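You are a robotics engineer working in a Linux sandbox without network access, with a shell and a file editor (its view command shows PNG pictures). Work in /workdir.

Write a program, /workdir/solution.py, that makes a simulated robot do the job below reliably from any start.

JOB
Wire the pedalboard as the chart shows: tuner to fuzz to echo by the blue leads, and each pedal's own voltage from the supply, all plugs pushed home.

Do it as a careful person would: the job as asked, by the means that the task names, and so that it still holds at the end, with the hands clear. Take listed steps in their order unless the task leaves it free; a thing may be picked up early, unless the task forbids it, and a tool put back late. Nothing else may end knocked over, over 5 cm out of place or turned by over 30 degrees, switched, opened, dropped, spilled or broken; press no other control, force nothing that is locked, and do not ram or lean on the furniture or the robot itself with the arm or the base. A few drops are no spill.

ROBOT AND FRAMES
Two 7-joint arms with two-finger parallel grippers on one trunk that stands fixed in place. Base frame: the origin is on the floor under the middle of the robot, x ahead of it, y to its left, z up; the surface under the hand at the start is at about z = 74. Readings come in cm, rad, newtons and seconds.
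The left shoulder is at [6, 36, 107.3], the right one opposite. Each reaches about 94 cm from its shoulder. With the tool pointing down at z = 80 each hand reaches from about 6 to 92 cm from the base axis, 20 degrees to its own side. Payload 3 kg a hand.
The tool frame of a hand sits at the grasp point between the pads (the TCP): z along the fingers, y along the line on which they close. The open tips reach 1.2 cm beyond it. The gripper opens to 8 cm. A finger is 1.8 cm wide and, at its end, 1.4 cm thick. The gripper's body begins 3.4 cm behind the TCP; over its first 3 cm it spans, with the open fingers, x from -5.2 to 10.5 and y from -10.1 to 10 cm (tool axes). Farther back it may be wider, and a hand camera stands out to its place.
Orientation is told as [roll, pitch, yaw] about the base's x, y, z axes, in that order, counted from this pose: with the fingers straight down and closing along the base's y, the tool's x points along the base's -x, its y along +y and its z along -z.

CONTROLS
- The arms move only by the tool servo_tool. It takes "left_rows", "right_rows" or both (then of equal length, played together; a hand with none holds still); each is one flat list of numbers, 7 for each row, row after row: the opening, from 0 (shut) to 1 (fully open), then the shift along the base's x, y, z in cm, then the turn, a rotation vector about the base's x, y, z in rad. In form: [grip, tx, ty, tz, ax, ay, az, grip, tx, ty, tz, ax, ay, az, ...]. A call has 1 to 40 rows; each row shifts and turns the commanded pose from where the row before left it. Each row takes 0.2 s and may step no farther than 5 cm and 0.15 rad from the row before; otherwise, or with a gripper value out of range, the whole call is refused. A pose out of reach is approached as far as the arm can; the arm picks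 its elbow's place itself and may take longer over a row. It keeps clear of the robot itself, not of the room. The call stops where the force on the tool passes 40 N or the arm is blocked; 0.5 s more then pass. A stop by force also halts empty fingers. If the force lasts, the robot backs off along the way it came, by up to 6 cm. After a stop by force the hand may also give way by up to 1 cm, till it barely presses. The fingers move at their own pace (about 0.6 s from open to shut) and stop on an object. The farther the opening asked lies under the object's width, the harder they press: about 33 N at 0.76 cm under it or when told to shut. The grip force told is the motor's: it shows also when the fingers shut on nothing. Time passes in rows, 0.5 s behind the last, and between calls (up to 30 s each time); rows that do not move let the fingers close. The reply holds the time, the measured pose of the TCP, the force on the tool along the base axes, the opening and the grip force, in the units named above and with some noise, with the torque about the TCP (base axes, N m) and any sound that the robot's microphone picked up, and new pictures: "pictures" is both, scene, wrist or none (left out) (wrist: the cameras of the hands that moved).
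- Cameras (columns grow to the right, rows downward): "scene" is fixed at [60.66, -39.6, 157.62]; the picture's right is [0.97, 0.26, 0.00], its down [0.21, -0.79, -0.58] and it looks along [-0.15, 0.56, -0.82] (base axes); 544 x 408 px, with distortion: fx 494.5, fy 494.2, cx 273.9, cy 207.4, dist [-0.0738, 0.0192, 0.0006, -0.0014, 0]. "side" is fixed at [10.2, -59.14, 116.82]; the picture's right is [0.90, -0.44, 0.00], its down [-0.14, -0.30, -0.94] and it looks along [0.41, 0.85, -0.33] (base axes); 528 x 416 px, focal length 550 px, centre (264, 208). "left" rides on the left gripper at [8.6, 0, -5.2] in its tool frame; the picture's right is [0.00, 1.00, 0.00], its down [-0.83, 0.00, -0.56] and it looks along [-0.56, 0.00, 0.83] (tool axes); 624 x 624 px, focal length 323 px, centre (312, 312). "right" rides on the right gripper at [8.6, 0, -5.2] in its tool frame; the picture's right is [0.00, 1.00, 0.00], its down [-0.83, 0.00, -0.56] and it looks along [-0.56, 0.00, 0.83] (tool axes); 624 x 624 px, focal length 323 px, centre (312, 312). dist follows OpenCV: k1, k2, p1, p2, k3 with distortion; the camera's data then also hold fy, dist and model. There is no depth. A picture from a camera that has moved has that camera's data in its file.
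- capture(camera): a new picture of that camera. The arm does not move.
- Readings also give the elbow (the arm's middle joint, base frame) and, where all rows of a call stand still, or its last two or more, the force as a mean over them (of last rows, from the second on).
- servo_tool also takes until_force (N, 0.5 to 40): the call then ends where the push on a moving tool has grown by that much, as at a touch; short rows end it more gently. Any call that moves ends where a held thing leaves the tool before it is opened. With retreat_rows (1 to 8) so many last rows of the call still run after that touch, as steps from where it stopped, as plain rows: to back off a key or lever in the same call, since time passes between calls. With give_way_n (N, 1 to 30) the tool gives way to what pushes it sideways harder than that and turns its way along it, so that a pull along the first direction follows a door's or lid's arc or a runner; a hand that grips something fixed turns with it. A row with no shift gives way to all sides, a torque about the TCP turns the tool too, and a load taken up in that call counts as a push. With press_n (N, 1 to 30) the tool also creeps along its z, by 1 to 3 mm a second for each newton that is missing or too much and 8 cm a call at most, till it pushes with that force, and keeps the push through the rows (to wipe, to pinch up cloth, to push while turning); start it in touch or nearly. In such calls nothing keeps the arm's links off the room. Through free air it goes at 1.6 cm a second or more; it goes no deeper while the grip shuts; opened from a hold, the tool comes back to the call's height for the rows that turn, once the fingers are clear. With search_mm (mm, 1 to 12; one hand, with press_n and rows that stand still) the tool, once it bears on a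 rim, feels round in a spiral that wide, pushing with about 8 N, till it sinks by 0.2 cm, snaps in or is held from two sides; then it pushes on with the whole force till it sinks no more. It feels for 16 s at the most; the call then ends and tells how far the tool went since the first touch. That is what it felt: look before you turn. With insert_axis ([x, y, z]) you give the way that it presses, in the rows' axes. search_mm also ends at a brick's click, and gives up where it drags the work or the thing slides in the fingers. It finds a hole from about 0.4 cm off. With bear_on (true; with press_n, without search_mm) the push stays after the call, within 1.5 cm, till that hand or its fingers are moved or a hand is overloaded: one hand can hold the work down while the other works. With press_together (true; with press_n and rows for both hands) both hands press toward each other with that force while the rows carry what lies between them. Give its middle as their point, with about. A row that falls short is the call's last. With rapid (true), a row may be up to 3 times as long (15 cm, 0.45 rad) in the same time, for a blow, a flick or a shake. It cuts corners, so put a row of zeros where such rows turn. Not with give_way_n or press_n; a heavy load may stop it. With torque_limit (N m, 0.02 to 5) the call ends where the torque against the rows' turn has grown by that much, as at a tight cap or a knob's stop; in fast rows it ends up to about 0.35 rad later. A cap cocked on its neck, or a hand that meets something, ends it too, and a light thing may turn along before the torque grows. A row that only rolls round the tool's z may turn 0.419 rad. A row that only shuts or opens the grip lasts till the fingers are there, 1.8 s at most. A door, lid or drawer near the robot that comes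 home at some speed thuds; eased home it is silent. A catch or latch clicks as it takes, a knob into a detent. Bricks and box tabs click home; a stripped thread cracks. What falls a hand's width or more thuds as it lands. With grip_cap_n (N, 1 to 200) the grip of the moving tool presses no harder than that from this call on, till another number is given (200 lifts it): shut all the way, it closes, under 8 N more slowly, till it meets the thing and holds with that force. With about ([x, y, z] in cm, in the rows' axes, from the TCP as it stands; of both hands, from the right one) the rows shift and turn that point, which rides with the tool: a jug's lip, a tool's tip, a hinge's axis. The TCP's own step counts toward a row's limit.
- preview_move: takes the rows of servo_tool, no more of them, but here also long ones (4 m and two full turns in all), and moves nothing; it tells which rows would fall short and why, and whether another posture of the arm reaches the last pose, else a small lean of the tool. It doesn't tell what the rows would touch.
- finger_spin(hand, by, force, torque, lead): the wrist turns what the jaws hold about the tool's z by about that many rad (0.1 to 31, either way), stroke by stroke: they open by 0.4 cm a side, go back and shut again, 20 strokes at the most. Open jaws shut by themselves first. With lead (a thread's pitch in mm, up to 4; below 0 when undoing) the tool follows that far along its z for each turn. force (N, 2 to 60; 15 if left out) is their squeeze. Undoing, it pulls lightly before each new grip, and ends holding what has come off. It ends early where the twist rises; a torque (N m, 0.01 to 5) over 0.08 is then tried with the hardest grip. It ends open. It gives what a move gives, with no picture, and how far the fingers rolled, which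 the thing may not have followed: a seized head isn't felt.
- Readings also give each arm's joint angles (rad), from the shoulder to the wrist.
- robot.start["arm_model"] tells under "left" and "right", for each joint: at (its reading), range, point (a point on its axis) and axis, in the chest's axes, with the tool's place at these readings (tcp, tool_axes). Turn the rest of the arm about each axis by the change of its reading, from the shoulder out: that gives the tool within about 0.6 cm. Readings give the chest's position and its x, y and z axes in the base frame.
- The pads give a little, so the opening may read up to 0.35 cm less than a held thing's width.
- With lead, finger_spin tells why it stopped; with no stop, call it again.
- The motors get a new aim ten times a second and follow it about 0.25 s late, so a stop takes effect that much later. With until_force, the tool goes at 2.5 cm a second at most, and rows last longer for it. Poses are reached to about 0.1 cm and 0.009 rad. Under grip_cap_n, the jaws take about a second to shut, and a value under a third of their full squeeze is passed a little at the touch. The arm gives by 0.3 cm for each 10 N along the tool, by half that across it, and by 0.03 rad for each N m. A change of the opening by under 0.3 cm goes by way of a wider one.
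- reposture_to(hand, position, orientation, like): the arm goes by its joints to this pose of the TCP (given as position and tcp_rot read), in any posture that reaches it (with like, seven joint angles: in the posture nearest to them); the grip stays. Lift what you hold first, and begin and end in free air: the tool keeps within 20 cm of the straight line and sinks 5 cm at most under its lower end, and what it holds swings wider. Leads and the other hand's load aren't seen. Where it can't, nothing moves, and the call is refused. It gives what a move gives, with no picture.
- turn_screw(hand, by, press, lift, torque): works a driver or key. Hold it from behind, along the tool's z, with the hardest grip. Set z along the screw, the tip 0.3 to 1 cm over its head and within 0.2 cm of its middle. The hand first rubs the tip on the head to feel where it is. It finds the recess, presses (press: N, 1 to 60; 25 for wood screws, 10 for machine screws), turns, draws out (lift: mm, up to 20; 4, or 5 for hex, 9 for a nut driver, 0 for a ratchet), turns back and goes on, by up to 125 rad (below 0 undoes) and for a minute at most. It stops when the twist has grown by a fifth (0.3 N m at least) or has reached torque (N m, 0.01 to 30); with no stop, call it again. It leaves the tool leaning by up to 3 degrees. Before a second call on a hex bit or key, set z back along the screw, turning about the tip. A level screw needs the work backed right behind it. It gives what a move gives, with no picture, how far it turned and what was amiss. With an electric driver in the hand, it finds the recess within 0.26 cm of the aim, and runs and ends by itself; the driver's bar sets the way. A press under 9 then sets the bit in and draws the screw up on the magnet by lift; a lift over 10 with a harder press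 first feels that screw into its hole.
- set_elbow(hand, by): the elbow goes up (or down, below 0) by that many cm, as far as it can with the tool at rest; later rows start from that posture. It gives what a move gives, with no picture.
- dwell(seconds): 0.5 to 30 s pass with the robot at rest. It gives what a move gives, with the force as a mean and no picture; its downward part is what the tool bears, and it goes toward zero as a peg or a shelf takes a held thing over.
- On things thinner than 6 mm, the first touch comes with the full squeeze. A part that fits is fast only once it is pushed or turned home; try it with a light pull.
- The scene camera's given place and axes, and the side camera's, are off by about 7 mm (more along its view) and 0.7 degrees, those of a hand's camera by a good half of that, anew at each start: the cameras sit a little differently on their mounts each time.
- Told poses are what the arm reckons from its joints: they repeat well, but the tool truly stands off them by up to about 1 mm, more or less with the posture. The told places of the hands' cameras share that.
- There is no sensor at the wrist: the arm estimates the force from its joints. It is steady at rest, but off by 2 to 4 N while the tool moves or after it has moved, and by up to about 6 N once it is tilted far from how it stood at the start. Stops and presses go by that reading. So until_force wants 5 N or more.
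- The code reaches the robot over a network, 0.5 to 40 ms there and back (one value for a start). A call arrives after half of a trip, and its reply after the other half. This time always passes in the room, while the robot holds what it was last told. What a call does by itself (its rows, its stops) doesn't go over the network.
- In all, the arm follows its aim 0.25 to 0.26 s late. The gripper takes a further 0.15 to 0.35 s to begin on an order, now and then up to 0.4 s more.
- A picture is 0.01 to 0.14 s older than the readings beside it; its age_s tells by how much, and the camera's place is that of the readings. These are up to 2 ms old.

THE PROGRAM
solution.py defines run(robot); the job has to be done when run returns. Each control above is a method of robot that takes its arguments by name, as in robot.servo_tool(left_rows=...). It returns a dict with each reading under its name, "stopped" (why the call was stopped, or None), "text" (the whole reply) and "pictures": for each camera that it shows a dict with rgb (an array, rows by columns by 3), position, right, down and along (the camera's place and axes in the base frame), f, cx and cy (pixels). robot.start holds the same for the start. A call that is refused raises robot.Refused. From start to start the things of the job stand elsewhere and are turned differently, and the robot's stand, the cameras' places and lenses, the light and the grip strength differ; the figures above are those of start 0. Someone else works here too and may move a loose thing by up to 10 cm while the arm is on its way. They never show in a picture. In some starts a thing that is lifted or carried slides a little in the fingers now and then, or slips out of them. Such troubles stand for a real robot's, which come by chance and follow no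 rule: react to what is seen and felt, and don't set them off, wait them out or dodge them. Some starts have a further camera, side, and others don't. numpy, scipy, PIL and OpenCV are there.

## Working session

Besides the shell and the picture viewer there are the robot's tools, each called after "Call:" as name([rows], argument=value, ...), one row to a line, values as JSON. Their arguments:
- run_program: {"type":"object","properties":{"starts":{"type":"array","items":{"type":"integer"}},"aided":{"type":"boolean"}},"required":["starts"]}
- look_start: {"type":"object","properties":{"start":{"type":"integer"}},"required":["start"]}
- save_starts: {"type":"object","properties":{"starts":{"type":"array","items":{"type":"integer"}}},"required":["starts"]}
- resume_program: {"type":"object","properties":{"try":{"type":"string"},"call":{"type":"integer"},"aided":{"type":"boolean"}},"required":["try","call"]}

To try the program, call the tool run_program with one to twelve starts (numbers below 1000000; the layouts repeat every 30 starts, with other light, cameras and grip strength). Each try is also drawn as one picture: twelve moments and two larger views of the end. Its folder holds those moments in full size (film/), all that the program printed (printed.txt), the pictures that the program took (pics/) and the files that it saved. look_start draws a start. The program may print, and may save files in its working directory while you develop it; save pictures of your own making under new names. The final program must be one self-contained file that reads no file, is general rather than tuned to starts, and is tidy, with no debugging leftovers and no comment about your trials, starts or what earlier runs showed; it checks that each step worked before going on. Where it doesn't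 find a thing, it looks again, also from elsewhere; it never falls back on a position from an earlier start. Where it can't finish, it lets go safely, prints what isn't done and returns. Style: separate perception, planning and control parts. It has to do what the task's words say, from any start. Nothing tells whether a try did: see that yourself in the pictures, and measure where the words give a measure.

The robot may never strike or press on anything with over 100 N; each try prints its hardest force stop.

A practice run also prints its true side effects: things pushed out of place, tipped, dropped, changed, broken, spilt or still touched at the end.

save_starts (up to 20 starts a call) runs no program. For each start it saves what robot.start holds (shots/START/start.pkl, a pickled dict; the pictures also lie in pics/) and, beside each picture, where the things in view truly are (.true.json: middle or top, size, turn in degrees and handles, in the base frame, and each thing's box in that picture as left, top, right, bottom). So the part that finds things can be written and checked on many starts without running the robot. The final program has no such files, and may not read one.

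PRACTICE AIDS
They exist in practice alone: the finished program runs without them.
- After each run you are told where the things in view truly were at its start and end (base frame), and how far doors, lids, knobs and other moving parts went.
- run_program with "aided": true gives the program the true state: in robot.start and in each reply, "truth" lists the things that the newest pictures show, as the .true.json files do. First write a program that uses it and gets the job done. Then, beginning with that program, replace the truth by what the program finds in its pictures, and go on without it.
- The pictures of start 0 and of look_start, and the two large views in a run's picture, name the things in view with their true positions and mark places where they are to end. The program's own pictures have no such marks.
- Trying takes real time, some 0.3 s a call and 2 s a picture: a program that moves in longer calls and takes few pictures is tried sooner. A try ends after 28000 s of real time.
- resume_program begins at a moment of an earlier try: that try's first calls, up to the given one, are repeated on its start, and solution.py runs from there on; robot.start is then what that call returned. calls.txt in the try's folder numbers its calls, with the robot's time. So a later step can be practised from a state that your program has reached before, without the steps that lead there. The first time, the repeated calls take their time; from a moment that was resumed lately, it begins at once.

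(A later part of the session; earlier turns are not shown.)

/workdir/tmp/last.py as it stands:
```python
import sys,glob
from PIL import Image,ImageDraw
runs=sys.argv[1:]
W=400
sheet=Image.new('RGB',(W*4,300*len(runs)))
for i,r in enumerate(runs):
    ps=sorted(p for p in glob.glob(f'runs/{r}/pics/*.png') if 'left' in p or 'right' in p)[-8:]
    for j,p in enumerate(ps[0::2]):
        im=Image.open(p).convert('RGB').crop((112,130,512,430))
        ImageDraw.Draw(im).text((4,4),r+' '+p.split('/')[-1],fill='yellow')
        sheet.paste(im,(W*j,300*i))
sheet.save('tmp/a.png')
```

View /workdir/tmp/a.png

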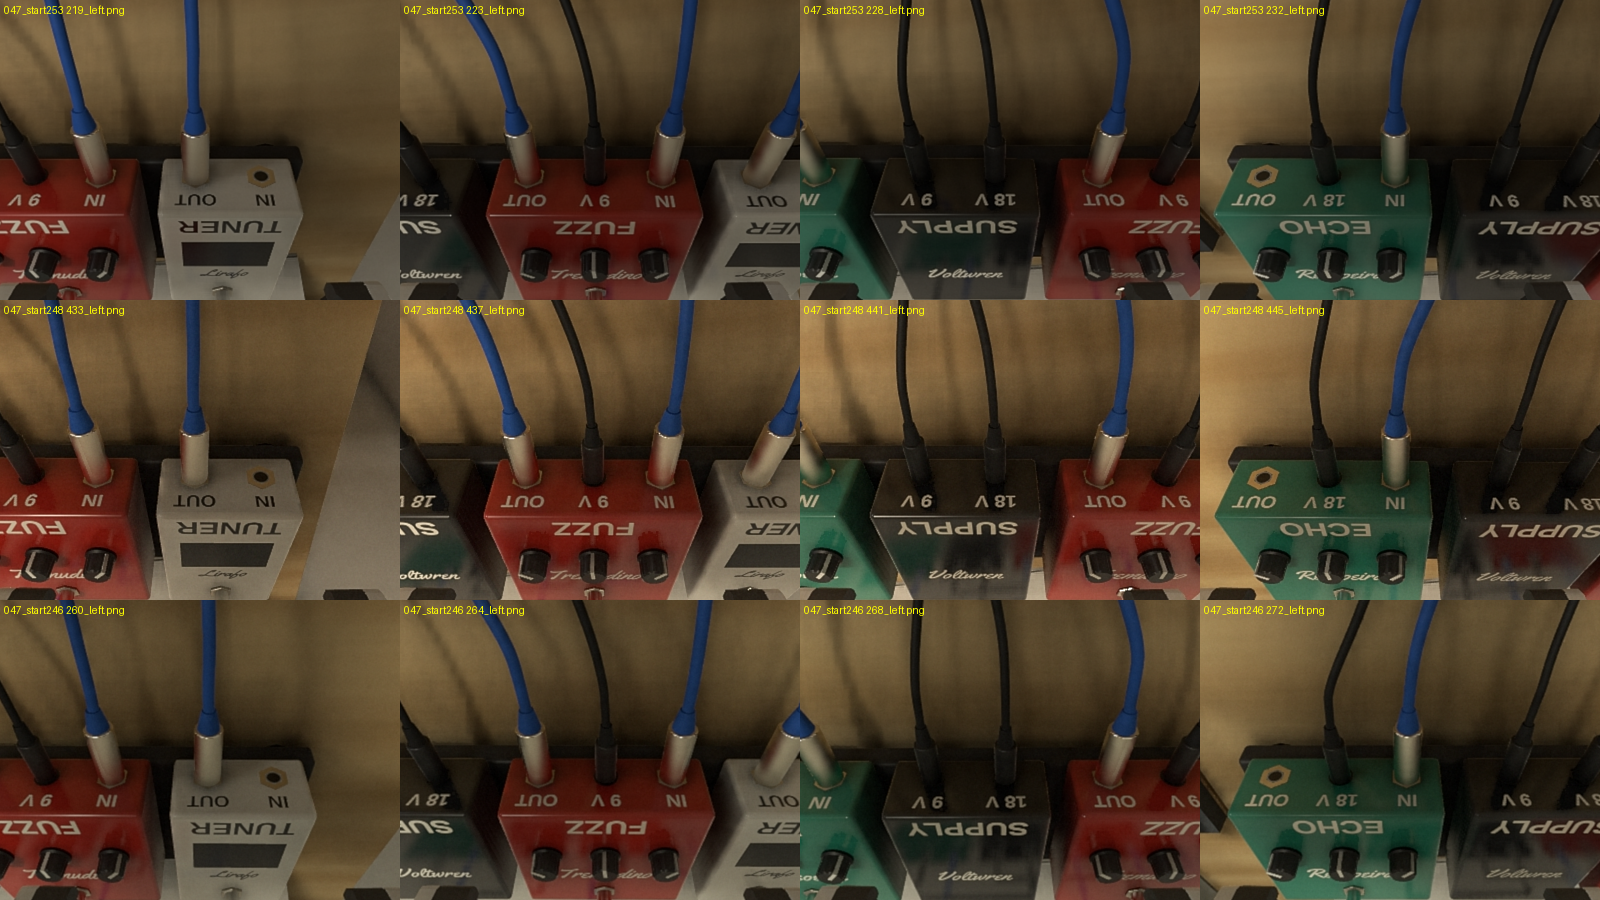

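Call:
run_program(starts=[258,259,260,261,262,263])

```text
start 258: the program ran to its end; ended at 423 s after 195 calls; force stops 0; side effects: none; picture: runs/048_start258/film.png
truly, at the start (base frame, cm): blue patch lead middle [51.6, 24.7, 74.3]; patch plug middle [49.6, 36.0, 74.7], turned 0.0 degrees; patch plug middle [53.8, 36.0, 74.7], turned 0.0 degrees; blue patch lead middle [58.6, 5.4, 74.5]; patch plug middle [61.2, -5.8, 74.7], turned -177.0 degrees; patch plug middle [57.1, -6.1, 74.7], turned -179.0 degrees; black power lead middle [56.9, 16.5, 74.3]; power plug middle [56.0, 26.9, 74.5], turned -5.0 degrees; power plug middle [60.1, 26.5, 74.5], turned -6.0 degrees; black power lead middle [49.7, 3.4, 74.3]; power plug middle [51.8, -6.8, 74.5], turned -180.0 degrees; power plug middle [47.6, -6.9, 74.5], turned -180.0 degrees; door lever middle [33.9, 55.1, 102.1], turned to -0.0 degrees (shut 0.0, open 40.0); rectifier valve middle [69.2, -18.4, 79.4], turned -65.0 degrees; power valve middle [75.0, -18.4, 78.7], turned -50.0 degrees; small valve middle [63.4, -18.4, 78.2], turned -30.0 degrees
truly, at the end (base frame, cm): blue patch lead middle [54.0, 25.8, 76.0]; patch plug middle [65.2, 28.2, 77.8], turned -91.0 degrees; patch plug middle [65.1, 23.0, 77.8], turned -91.0 degrees; blue patch lead middle [54.1, 8.4, 76.0]; patch plug middle [64.9, 15.8, 77.8], turned -91.0 degrees; patch plug middle [64.6, 0.7, 77.8], turned -92.0 degrees; black power lead middle [54.4, 4.2, 76.0]; power plug middle [64.2, 10.3, 77.8], turned -91.0 degrees; power plug middle [63.9, -2.9, 77.8], turned -91.0 degrees; black power lead middle [54.6, 13.0, 75.8]; power plug middle [64.4, 19.5, 77.7], turned -92.0 degrees; power plug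 middle [64.1, 6.3, 77.8], turned -91.0 degrees; door middle [5.0, 55.1, 99.9], turned to 0.0 degrees (shut 0.0, open 100.0)
truly, parts that move: door lever turns from 0 (shut) to 40 (open) degrees: -0 at the start, -0 to -0 on the way, -0 at the end; door turns from 0 (shut) to 100 (open) degrees: 0 at the start, 0 to 0 on the way, 0 at the end
Taking a blue plug to a better place with the left hand.
Taking a blue plug to echo in with the left hand.
Taking a blue plug to fuzz out with the left hand.
Taking a black plug to supply 9 V with the left hand.
Taking a black plug to fuzz 9 V with the left hand.
Taking a black plug to supply 18 V with the left hand.
Taking a black plug to echo 18 V with the left hand.
Taking a blue plug to fuzz in with the left hand.
Taking a blue plug to tuner out with the left hand.
The pedalboard is wired.

start 259: the program ran to its end; ended at 634 s after 280 calls; force stops 0; side effects: none; picture: runs/048_start259/film.png
truly, at the start (base frame, cm): blue patch lead middle [60.0, 14.0, 74.5]; patch plug middle [56.1, 25.1, 74.7], turned 8.0 degrees; patch plug middle [60.1, 25.4, 74.7], turned 10.0 degrees; blue patch lead middle [65.0, 5.4, 74.5]; patch plug middle [66.3, -6.2, 74.7], turned 178.0 degrees; patch plug middle [62.0, -5.6, 74.7], turned 176.0 degrees; black power lead middle [64.6, 23.7, 74.3]; power plug middle [62.8, 34.0, 74.5], turned -2.0 degrees; power plug middle [67.0, 33.8, 74.5], turned -2.0 degrees; black power lead middle [55.4, 14.5, 74.4]; power plug middle [57.3, 4.9, 74.6], turned 174.0 degrees; power plug middle [53.8, 3.7, 74.5], turned -176.0 degrees; door lever middle [38.9, 55.1, 102.1], turned to -0.0 degrees (shut 0.0, open 40.0); fuse middle [62.5, -18.4, 76.0], turned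 -90.0 degrees; door middle [10.0, 55.1, 99.9], turned to 0.0 degrees (shut 0.0, open 100.0); pilot bulb middle [62.5, -23.6, 76.5], turned -90.0 degrees
truly, at the end (base frame, cm): blue patch lead middle [59.8, 21.7, 76.6]; patch plug middle [70.2, 25.7, 77.8], turned 94.0 degrees; patch plug middle [70.5, 20.5, 77.8], turned 94.0 degrees; blue patch lead middle [61.0, 5.3, 75.9]; patch plug middle [71.0, 13.3, 77.8], turned -86.0 degrees; patch plug middle [72.0, -1.8, 77.8], turned -87.0 degrees; black power lead middle [61.5, 0.7, 76.0]; power plug middle [70.8, 7.7, 77.8], turned -86.0 degrees; power plug middle [71.6, -5.4, 77.8], turned -87.0 degrees; black power lead middle [61.0, 9.5, 76.3]; power plug middle [71.0, 3.7, 77.8], turned 94.0 degrees; power plug middle [70.2, 16.9, 77.8], turned 93.0 degrees; door lever middle [38.9, 55.1, 102.1], turned to -0.0 degrees (shut 0.0, open 40.0); door middle [10.0, 55.1, 99.9], turned to 0.0 degrees (shut 0.0, open 100.0)
truly, parts that move: door lever turns from 0 (shut) to 40 (open) degrees: -0 at the start, -0 to -0 on the way, -0 at the end; door turns from 0 (shut) to 100 (open) degrees: 0 at the start, 0 to 0 on the way, 0 at the end
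Taking a black plug to a better place with the left hand.
Taking a blue cord to a better place with the left hand.
Taking a blue plug to fuzz in with the left hand.
Taking a blue plug to tuner out with the left hand.
Dragging a black lead into the open with the left hand.
Taking a blue plug to fuzz out with the left hand.
Trouble: fuzz out is not where it was
Taking a blue plug to fuzz out with the left hand.
Taking a blue plug to echo in with the left hand.
Taking a black plug to supply 18 V with the left hand.
Taking a black plug to echo 18 V with the left hand.
Taking a black cord to a better place with the left hand.
Taking a black plug to supply 9 V with the left hand.
Taking a black plug to fuzz 9 V with the left hand.
The pedalboard is wired.

start 260: the program ran to its end; ended at 390 s after 183 calls; force stops 0; side effects: none; picture: runs/048_start260/film.png
truly, at the start (base frame, cm): blue patch lead middle [44.1, 29.5, 74.3]; patch plug middle [44.3, 41.0, 74.7], turned -12.0 degrees; patch plug middle [48.4, 40.2, 74.7], turned -12.0 degrees; blue patch lead middle [52.6, 18.1, 74.5]; patch plug middle [56.5, 7.3, 74.7], turned -169.0 degrees; patch plug middle [53.3, 6.8, 74.7], turned -166.0 degrees; black power lead middle [55.3, 27.8, 74.3]; power plug middle [52.5, 37.9, 74.5], turned 4.0 degrees; power plug middle [56.7, 38.2, 74.5], turned 4.0 degrees; black power lead middle [45.9, 4.9, 74.3]; power plug middle [46.7, -5.6, 74.5], turned 173.0 degrees; power plug middle [42.6, -5.1, 74.5], turned 173.0 degrees; small valve middle [58.4, -13.4, 78.2], turned -30.0 degrees; fuse middle [52.5, -13.4, 76.0], turned -90.0 degrees; rectifier valve middle [64.2, -13.4, 79.4], turned -65.0 degrees; pilot bulb middle [52.5, -18.6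, 76.5], turned -90.0 degrees
truly, at the end (base frame, cm): blue patch lead middle [50.0, 32.7, 76.0]; patch plug middle [61.0, 35.8, 77.8], turned -88.0 degrees; patch plug middle [61.2, 30.6, 77.8], turned -88.0 degrees; blue patch lead middle [51.1, 15.4, 76.0]; patch plug middle [61.4, 23.4, 77.8], turned -88.0 degrees; patch plug middle [62.0, 8.3, 77.8], turned -88.0 degrees; black power lead middle [51.5, 11.2, 76.0]; power plug middle [61.0, 17.8, 77.8], turned -88.0 degrees; power plug middle [61.4, 4.6, 77.8], turned -88.0 degrees; black power lead middle [51.2, 19.9, 76.0]; power plug middle [60.7, 27.0, 77.8], turned -88.0 degrees; power plug middle [61.1, 13.8, 77.8], turned -88.0 degrees; door lever middle [28.9, 60.1, 102.1], turned to -0.0 degrees (shut 0.0, open 40.0); amplifier chassis middle [62.0, -40.0, 79.9], turned -90.0 degrees
truly, parts that move: door lever turns from 0 (shut) to 40 (open) degrees: -0 at the start, -0 to -0 on the way, -0 at the end
Taking a blue plug to echo in with the left hand.
Taking a blue plug to fuzz out with the left hand.
Taking a black plug to supply 9 V with the left hand.
Taking a black plug to fuzz 9 V with the left hand.
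Taking a black plug to supply 18 V with the left hand.
Taking a black plug to echo 18 V with the left hand.
Taking a blue plug to fuzz in with the left hand.
Taking a blue plug to tuner out with the left hand.
The pedalboard is wired.

start 261: the program ran to its end; ended at 440 s after 196 calls; force stops 0; side effects: none; picture: runs/048_start261/film.png
truly, at the start (base frame, cm): blue patch lead middle [39.8, 25.4, 74.3]; patch plug middle [39.3, 36.9, 74.7], turned -8.0 degrees; patch plug middle [43.5, 36.3, 74.7], turned -8.0 degrees; blue patch lead middle [48.9, 4.0, 74.3]; patch plug middle [51.4, -7.3, 74.7], turned -178.0 degrees; patch plug middle [47.2, -7.5, 74.7], turned -178.0 degrees; black power lead middle [39.8, 23.0, 74.7]; power plug middle [46.2, 29.6, 74.6], turned 148.0 degrees; power plug middle [48.6, 28.9, 74.6], turned 118.0 degrees; black power lead middle [39.8, 2.3, 74.3]; power plug middle [43.6, -6.3, 74.5], turned -176.0 degrees; power plug middle [39.5, -9.1, 74.5], turned -174.0 degrees; small valve middle [53.4, -18.4, 78.2], turned -30.0 degrees; rectifier valve middle [59.2, -18.4, 79.4], turned -65.0 degrees; door lever middle [23.9, 55.1, 102.1], turned to -0.0 degrees (shut 0.0, open 40.0); fuse middle [47.5, -18.4, 76.0], turned -90.0 degrees
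truly, at the end (base frame, cm): blue patch lead middle [45.6, 31.5, 76.0]; blue patch lead middle [44.8, 14.1, 76.0]; patch plug middle [56.0, 21.1, 77.8], turned -94.0 degrees; patch plug middle [54.9, 5.9, 77.8], turned -95.0 degrees; black power lead middle [45.5, 18.8, 76.3]; power plug middle [54.7, 11.5, 77.8], turned 86.0 degrees; black power lead middle [44.8, 9.7, 76.2]; power plug middle [55.0, 15.5, 77.8], turned -94.0 degrees; power plug middle [54.0, 2.4, 77.8], turned -95.0 degrees; amplifier chassis middle [57.0, -45.0, 79.9], turned -90.0 degrees; pilot bulb middle [47.5, -23.6, 76.5], turned -90.0 degrees; small valve middle [53.4, -23.6, 78.2], turned -70.0 degrees; pedalboard middle [62.5, 17.4, 77.9], turned -94.0 degrees; fuse middle [47.5, -18.4, 76.0], turned -90.0 degrees; small valve middle [53.4, -18.4, 78.2], turned -30.0 degrees
truly, parts that move: door lever turns from 0 (shut) to 40 (open) degrees: -0 at the start, -0 to -0 on the way, -0 at the end
Taking a blue plug to echo in with the left hand.
Taking a blue plug to fuzz out with the left hand.
Taking a black plug to supply 18 V with the left hand.
Taking a black plug to echo 18 V with the left hand.
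Taking a black cord to a better place with the left hand.
Trouble: the left hand did not get there: out of reach
Taking a black plug to supply 9 V with the left hand.
Taking a black plug to fuzz 9 V with the left hand.
Taking a blue plug to fuzz in with the left hand.
Taking a blue plug to tuner out with the left hand.
The pedalboard is wired.

start 262: the program ran to its end; ended at 380 s after 176 calls; force stops 0; side effects: none; picture: runs/048_start262/film.png
truly, at the start (base frame, cm): blue patch lead middle [48.3, 17.3, 74.5]; patch plug middle [47.0, 28.6, 74.7], turned -4.0 degrees; patch plug middle [51.3, 28.5, 74.7], turned -5.0 degrees; blue patch lead middle [59.3, 2.7, 74.3]; patch plug middle [61.3, -8.7, 74.7], turned 179.0 degrees; patch plug middle [57.1, -8.6, 74.7], turned 179.0 degrees; black power lead middle [58.5, 24.8, 74.3]; power plug middle [58.2, 35.2, 74.5], turned -10.0 degrees; power plug middle [62.4, 34.5, 74.5], turned -10.0 degrees; black power lead middle [46.5, 10.1, 74.2]; power plug middle [51.6, 1.0, 74.5], turned -162.0 degrees; power plug middle [47.6, -0.3, 74.5], turned -162.0 degrees; rectifier valve middle [69.2, -18.4, 79.4], turned -65.0 degrees; small valve middle [63.4, -18.4, 78.2], turned -30.0 degrees; power valve middle [75.0, -18.4, 78.7], turned -50.0 degrees; small valve middle [63.4, -23.6, 78.2], turned -70.0 degrees
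truly, at the end (base frame, cm): blue patch lead middle [56.8, 13.7, 76.0]; patch plug middle [68.2, 19.9, 77.8], turned -96.0 degrees; patch plug middle [66.5, 4.8, 77.8], turned -97.0 degrees; blue patch lead middle [58.1, 30.6, 76.0]; patch plug middle [69.5, 32.2, 77.8], turned -96.0 degrees; patch plug middle [69.0, 27.0, 77.8], turned -96.0 degrees; black power lead middle [57.6, 17.8, 76.0]; power plug middle [68.0, 23.5, 77.8], turned -96.0 degrees; power plug middle [66.5, 10.4, 77.8], turned -96.0 degrees; black power lead middle [56.6, 9.2, 76.0]; power plug middle [67.0, 14.4, 77.8], turned -96.0 degrees; power plug middle [65.5, 1.3, 77.8], turned -97.0 degrees; door lever middle [33.9, 55.1, 102.1], turned to -0.0 degrees (shut 0.0, open 40.0); door middle [5.0, 55.1, 99.9], turned to 0.0 degrees (shut 0.0, open 100.0)
truly, parts that move: door lever turns from 0 (shut) to 40 (open) degrees: -0 at the start, -0 to -0 on the way, -0 at the end; door turns from 0 (shut) to 100 (open) degrees: 0 at the start, 0 to 0 on the way, 0 at the end
Taking a blue plug to fuzz out with the left hand.
Taking a blue plug to echo in with the left hand.
Taking a black plug to supply 9 V with the left hand.
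Taking a black plug to fuzz 9 V with the left hand.
Taking a blue plug to fuzz in with the left hand.
Taking a blue plug to tuner out with the left hand.
Taking a black plug to supply 18 V with the left hand.
Taking a black plug to echo 18 V with the left hand.
The pedalboard is wired.

start 263: the program ran to its end; ended at 473 s after 217 calls; force stops 0; side effects: none; picture: runs/048_start263/film.png
truly, at the start (base frame, cm): blue patch lead middle [51.7, 14.6, 74.4]; patch plug middle [51.1, 26.2, 74.7], turned -8.0 degrees; patch plug middle [55.4, 25.5, 74.7], turned -8.0 degrees; blue patch lead middle [64.6, 9.5, 74.3]; patch plug middle [61.7, -1.6, 74.7], turned 156.0 degrees; patch plug middle [57.9, 0.2, 74.7], turned 154.0 degrees; black power lead middle [54.8, 24.4, 74.3]; power plug middle [54.8, 34.9, 74.5], turned -11.0 degrees; power plug middle [58.9, 34.0, 74.5], turned -12.0 degrees; black power lead middle [66.5, -0.5, 74.3]; power plug middle [65.7, -10.9, 74.5], turned 164.0 degrees; power plug middle [61.6, -9.7, 74.5], turned 164.0 degrees; door lever middle [33.9, 55.1, 102.1], turned to -0.0 degrees (shut 0.0, open 40.0); fuse middle [57.5, -18.4, 76.0], turned -90.0 degrees; small valve middle [63.4, -18.4, 78.2], turned -30.0 degrees; pilot bulb middle [57.5, -23.6, 76.5], turned -90.0 degrees
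truly, at the end (base frame, cm): blue patch lead middle [57.9, 12.6, 76.0]; patch plug middle [68.5, 20.3, 77.8], turned -90.0 degrees; patch plug middle [68.5, 5.1, 77.8], turned -91.0 degrees; blue patch lead middle [57.4, 30.3, 76.0]; patch plug middle [68.5, 32.7, 77.8], turned -90.0 degrees; patch plug middle [68.5, 27.5, 77.8], turned -90.0 degrees; black power lead middle [58.1, 8.3, 76.1]; power plug middle [67.9, 14.7, 77.8], turned -90.0 degrees; power plug middle [67.8, 1.5, 77.8], turned -91.0 degrees; black power lead middle [58.2, 17.0, 76.0]; power plug middle [67.9, 23.9, 77.8], turned -89.0 degrees; power plug middle [67.9, 10.7, 77.8], turned -90.0 degrees; door lever middle [33.9, 55.1, 102.1], turned to -0.0 degrees (shut 0.0, open 40.0); door middle [5.0, 55.1, 99.9], turned to 0.0 degrees (shut 0.0, open 100.0)
truly, parts that move: door lever turns from 0 (shut) to 40 (open) degrees: -0 at the start, -0 to -0 on the way, -0 at the end; door turns from 0 (shut) to 100 (open) degrees: 0 at the start, 0 to 0 on the way, 0 at the end
Taking a blue plug to echo in with the left hand.
Taking a blue plug to fuzz out with the left hand.
Taking a blue cord to a better place with the right hand.
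Taking a black plug to supply 18 V with the left hand.
Taking a black plug to echo 18 V with the left hand.
Taking a blue plug to tuner out with the left hand.
Taking a blue plug to fuzz in with the left hand.
Taking a black plug to supply 9 V with the left hand.
Taking a black plug to fuzz 9 V with the left hand.
The pedalboard is wired.
```

```bash
cd /workdir && python tmp/last.py 048_start261 048_start259 && md5sum solution.py runs/046_start234/solution.py runs/047_start245/solution.py runs/048_start263/solution.py && sed -n 1,40p solution.py && grep -n -E "^import|^from" solution.py; grep -h "Trouble" runs/04[678]_start*/printed.txt | sed 's/[0-9]\.[0-9]*/N/' | sort | uniq -c; echo; grep -l "Trouble" runs/04[678]_start*/printed.txt | wc -l; grep -l -E "Trouble|again|Unplugging|Pushing" runs/04[678]_start*/printed.txt | wc -l; grep -l -E "again|Unplugging|Pushing" runs/04[678]_start*/printed.txt | wc -l; grep -c "wired" runs/04[678]_start*/printed.txt | grep -c ":1"; grep -n "thud" solution.py
```

```text
eec7927270c3f10fb091706bdc1c9879  solution.py
eec7927270c3f10fb091706bdc1c9879  runs/046_start234/solution.py
eec7927270c3f10fb091706bdc1c9879  runs/047_start245/solution.py
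eec7927270c3f10fb091706bdc1c9879  runs/048_start263/solution.py
"""Wire the pedalboard: two blue patch leads and two black power leads.

Lengths are in cm and angles in rad, in the robot's base frame unless said otherwise.
"""
from collections import Counter, namedtuple
from contextlib import contextmanager, suppress
from dataclasses import dataclass, replace
from functools import cache, cached_property
from itertools import accumulate, product

import cv2
import numpy as np
from scipy.optimize import least_squares
from scipy.spatial import cKDTree
from scipy.spatial.transform import Rotation

# ======================================================================================
# What is known beforehand: the chart and the sizes of the things and of the hand
# ======================================================================================

TABLE = 74.0
UP, STILL = np.array([0.0, 0.0, 1.0]), np.zeros(3)


@dataclass(frozen=True)
class Fall:
    """How a lead that hangs by one plug comes down on the table. Its cord pushes the lower plug ahead."""
    hand_out: float       # the hand ends so far from the board,
    bow: float            # on a way that bows outward by so much;
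    plug_out: float       # the lower plug then lies so far from the board,
    drift: float          # and so far to the side of where it hung
    spread: float         # half the width that the lead may take up


@dataclass(frozen=True)
class Kind:
    """A type of lead. Places along the plug count from its middle toward its tip."""
    name: str
    boot: float           # where the cord enters the boot
    body: tuple           # rear and front end of the body
5:from collections import Counter, namedtuple
6:from contextlib import contextmanager, suppress
7:from dataclasses import dataclass, replace
8:from functools import cache, cached_property
9:from itertools import accumulate, product
11:import cv2
12:import numpy as np
13:from scipy.optimize import least_squares
14:from scipy.spatial import cKDTree
15:from scipy.spatial.transform import Rotation
      1 Trouble: fuzz in is not where it was
      1 Trouble: fuzz out is not where it was
      4 Trouble: something is in the way of the fingers
      2 Trouble: the fingers shut to N cm, not to 1.05 cm
      1 Trouble: the left hand did not get there: out of reach
      2 Trouble: the plug is not where it was seen
      1 Trouble: there is no room for the fingers

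10
16
11
30
```

View /workdir/tmp/a.png

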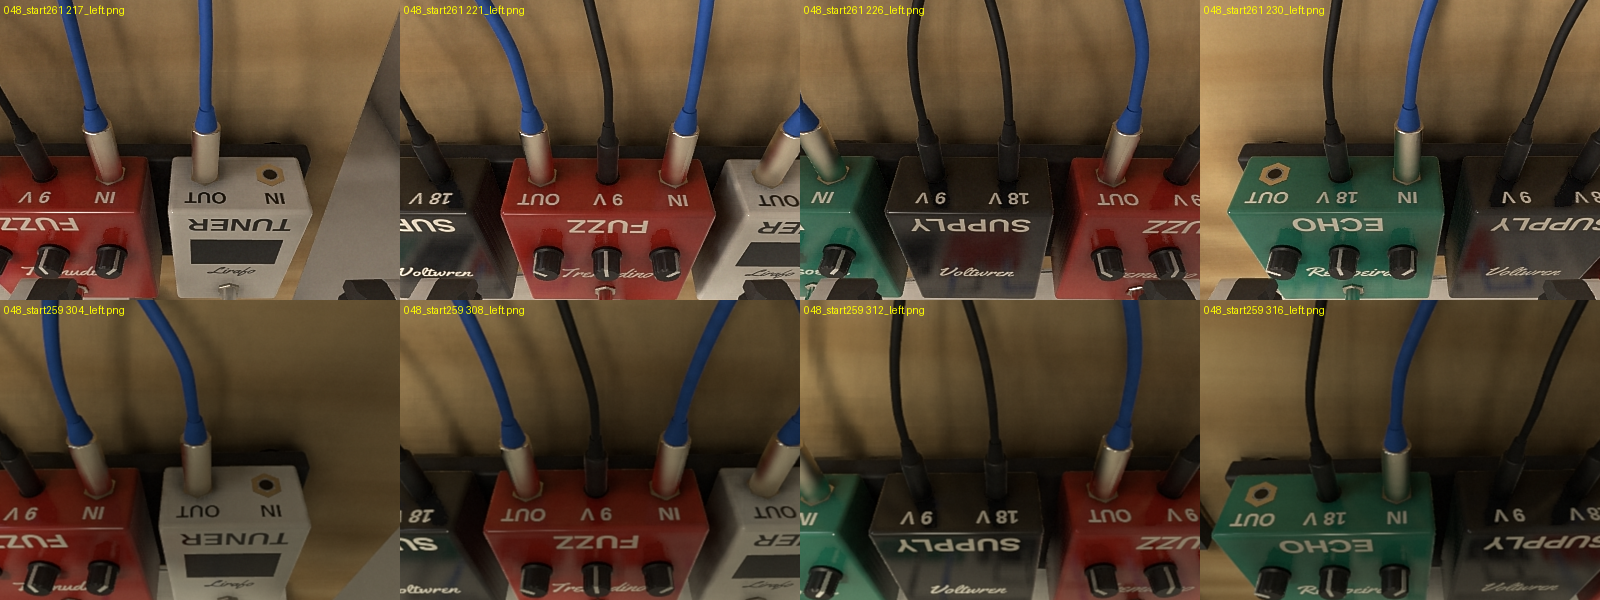

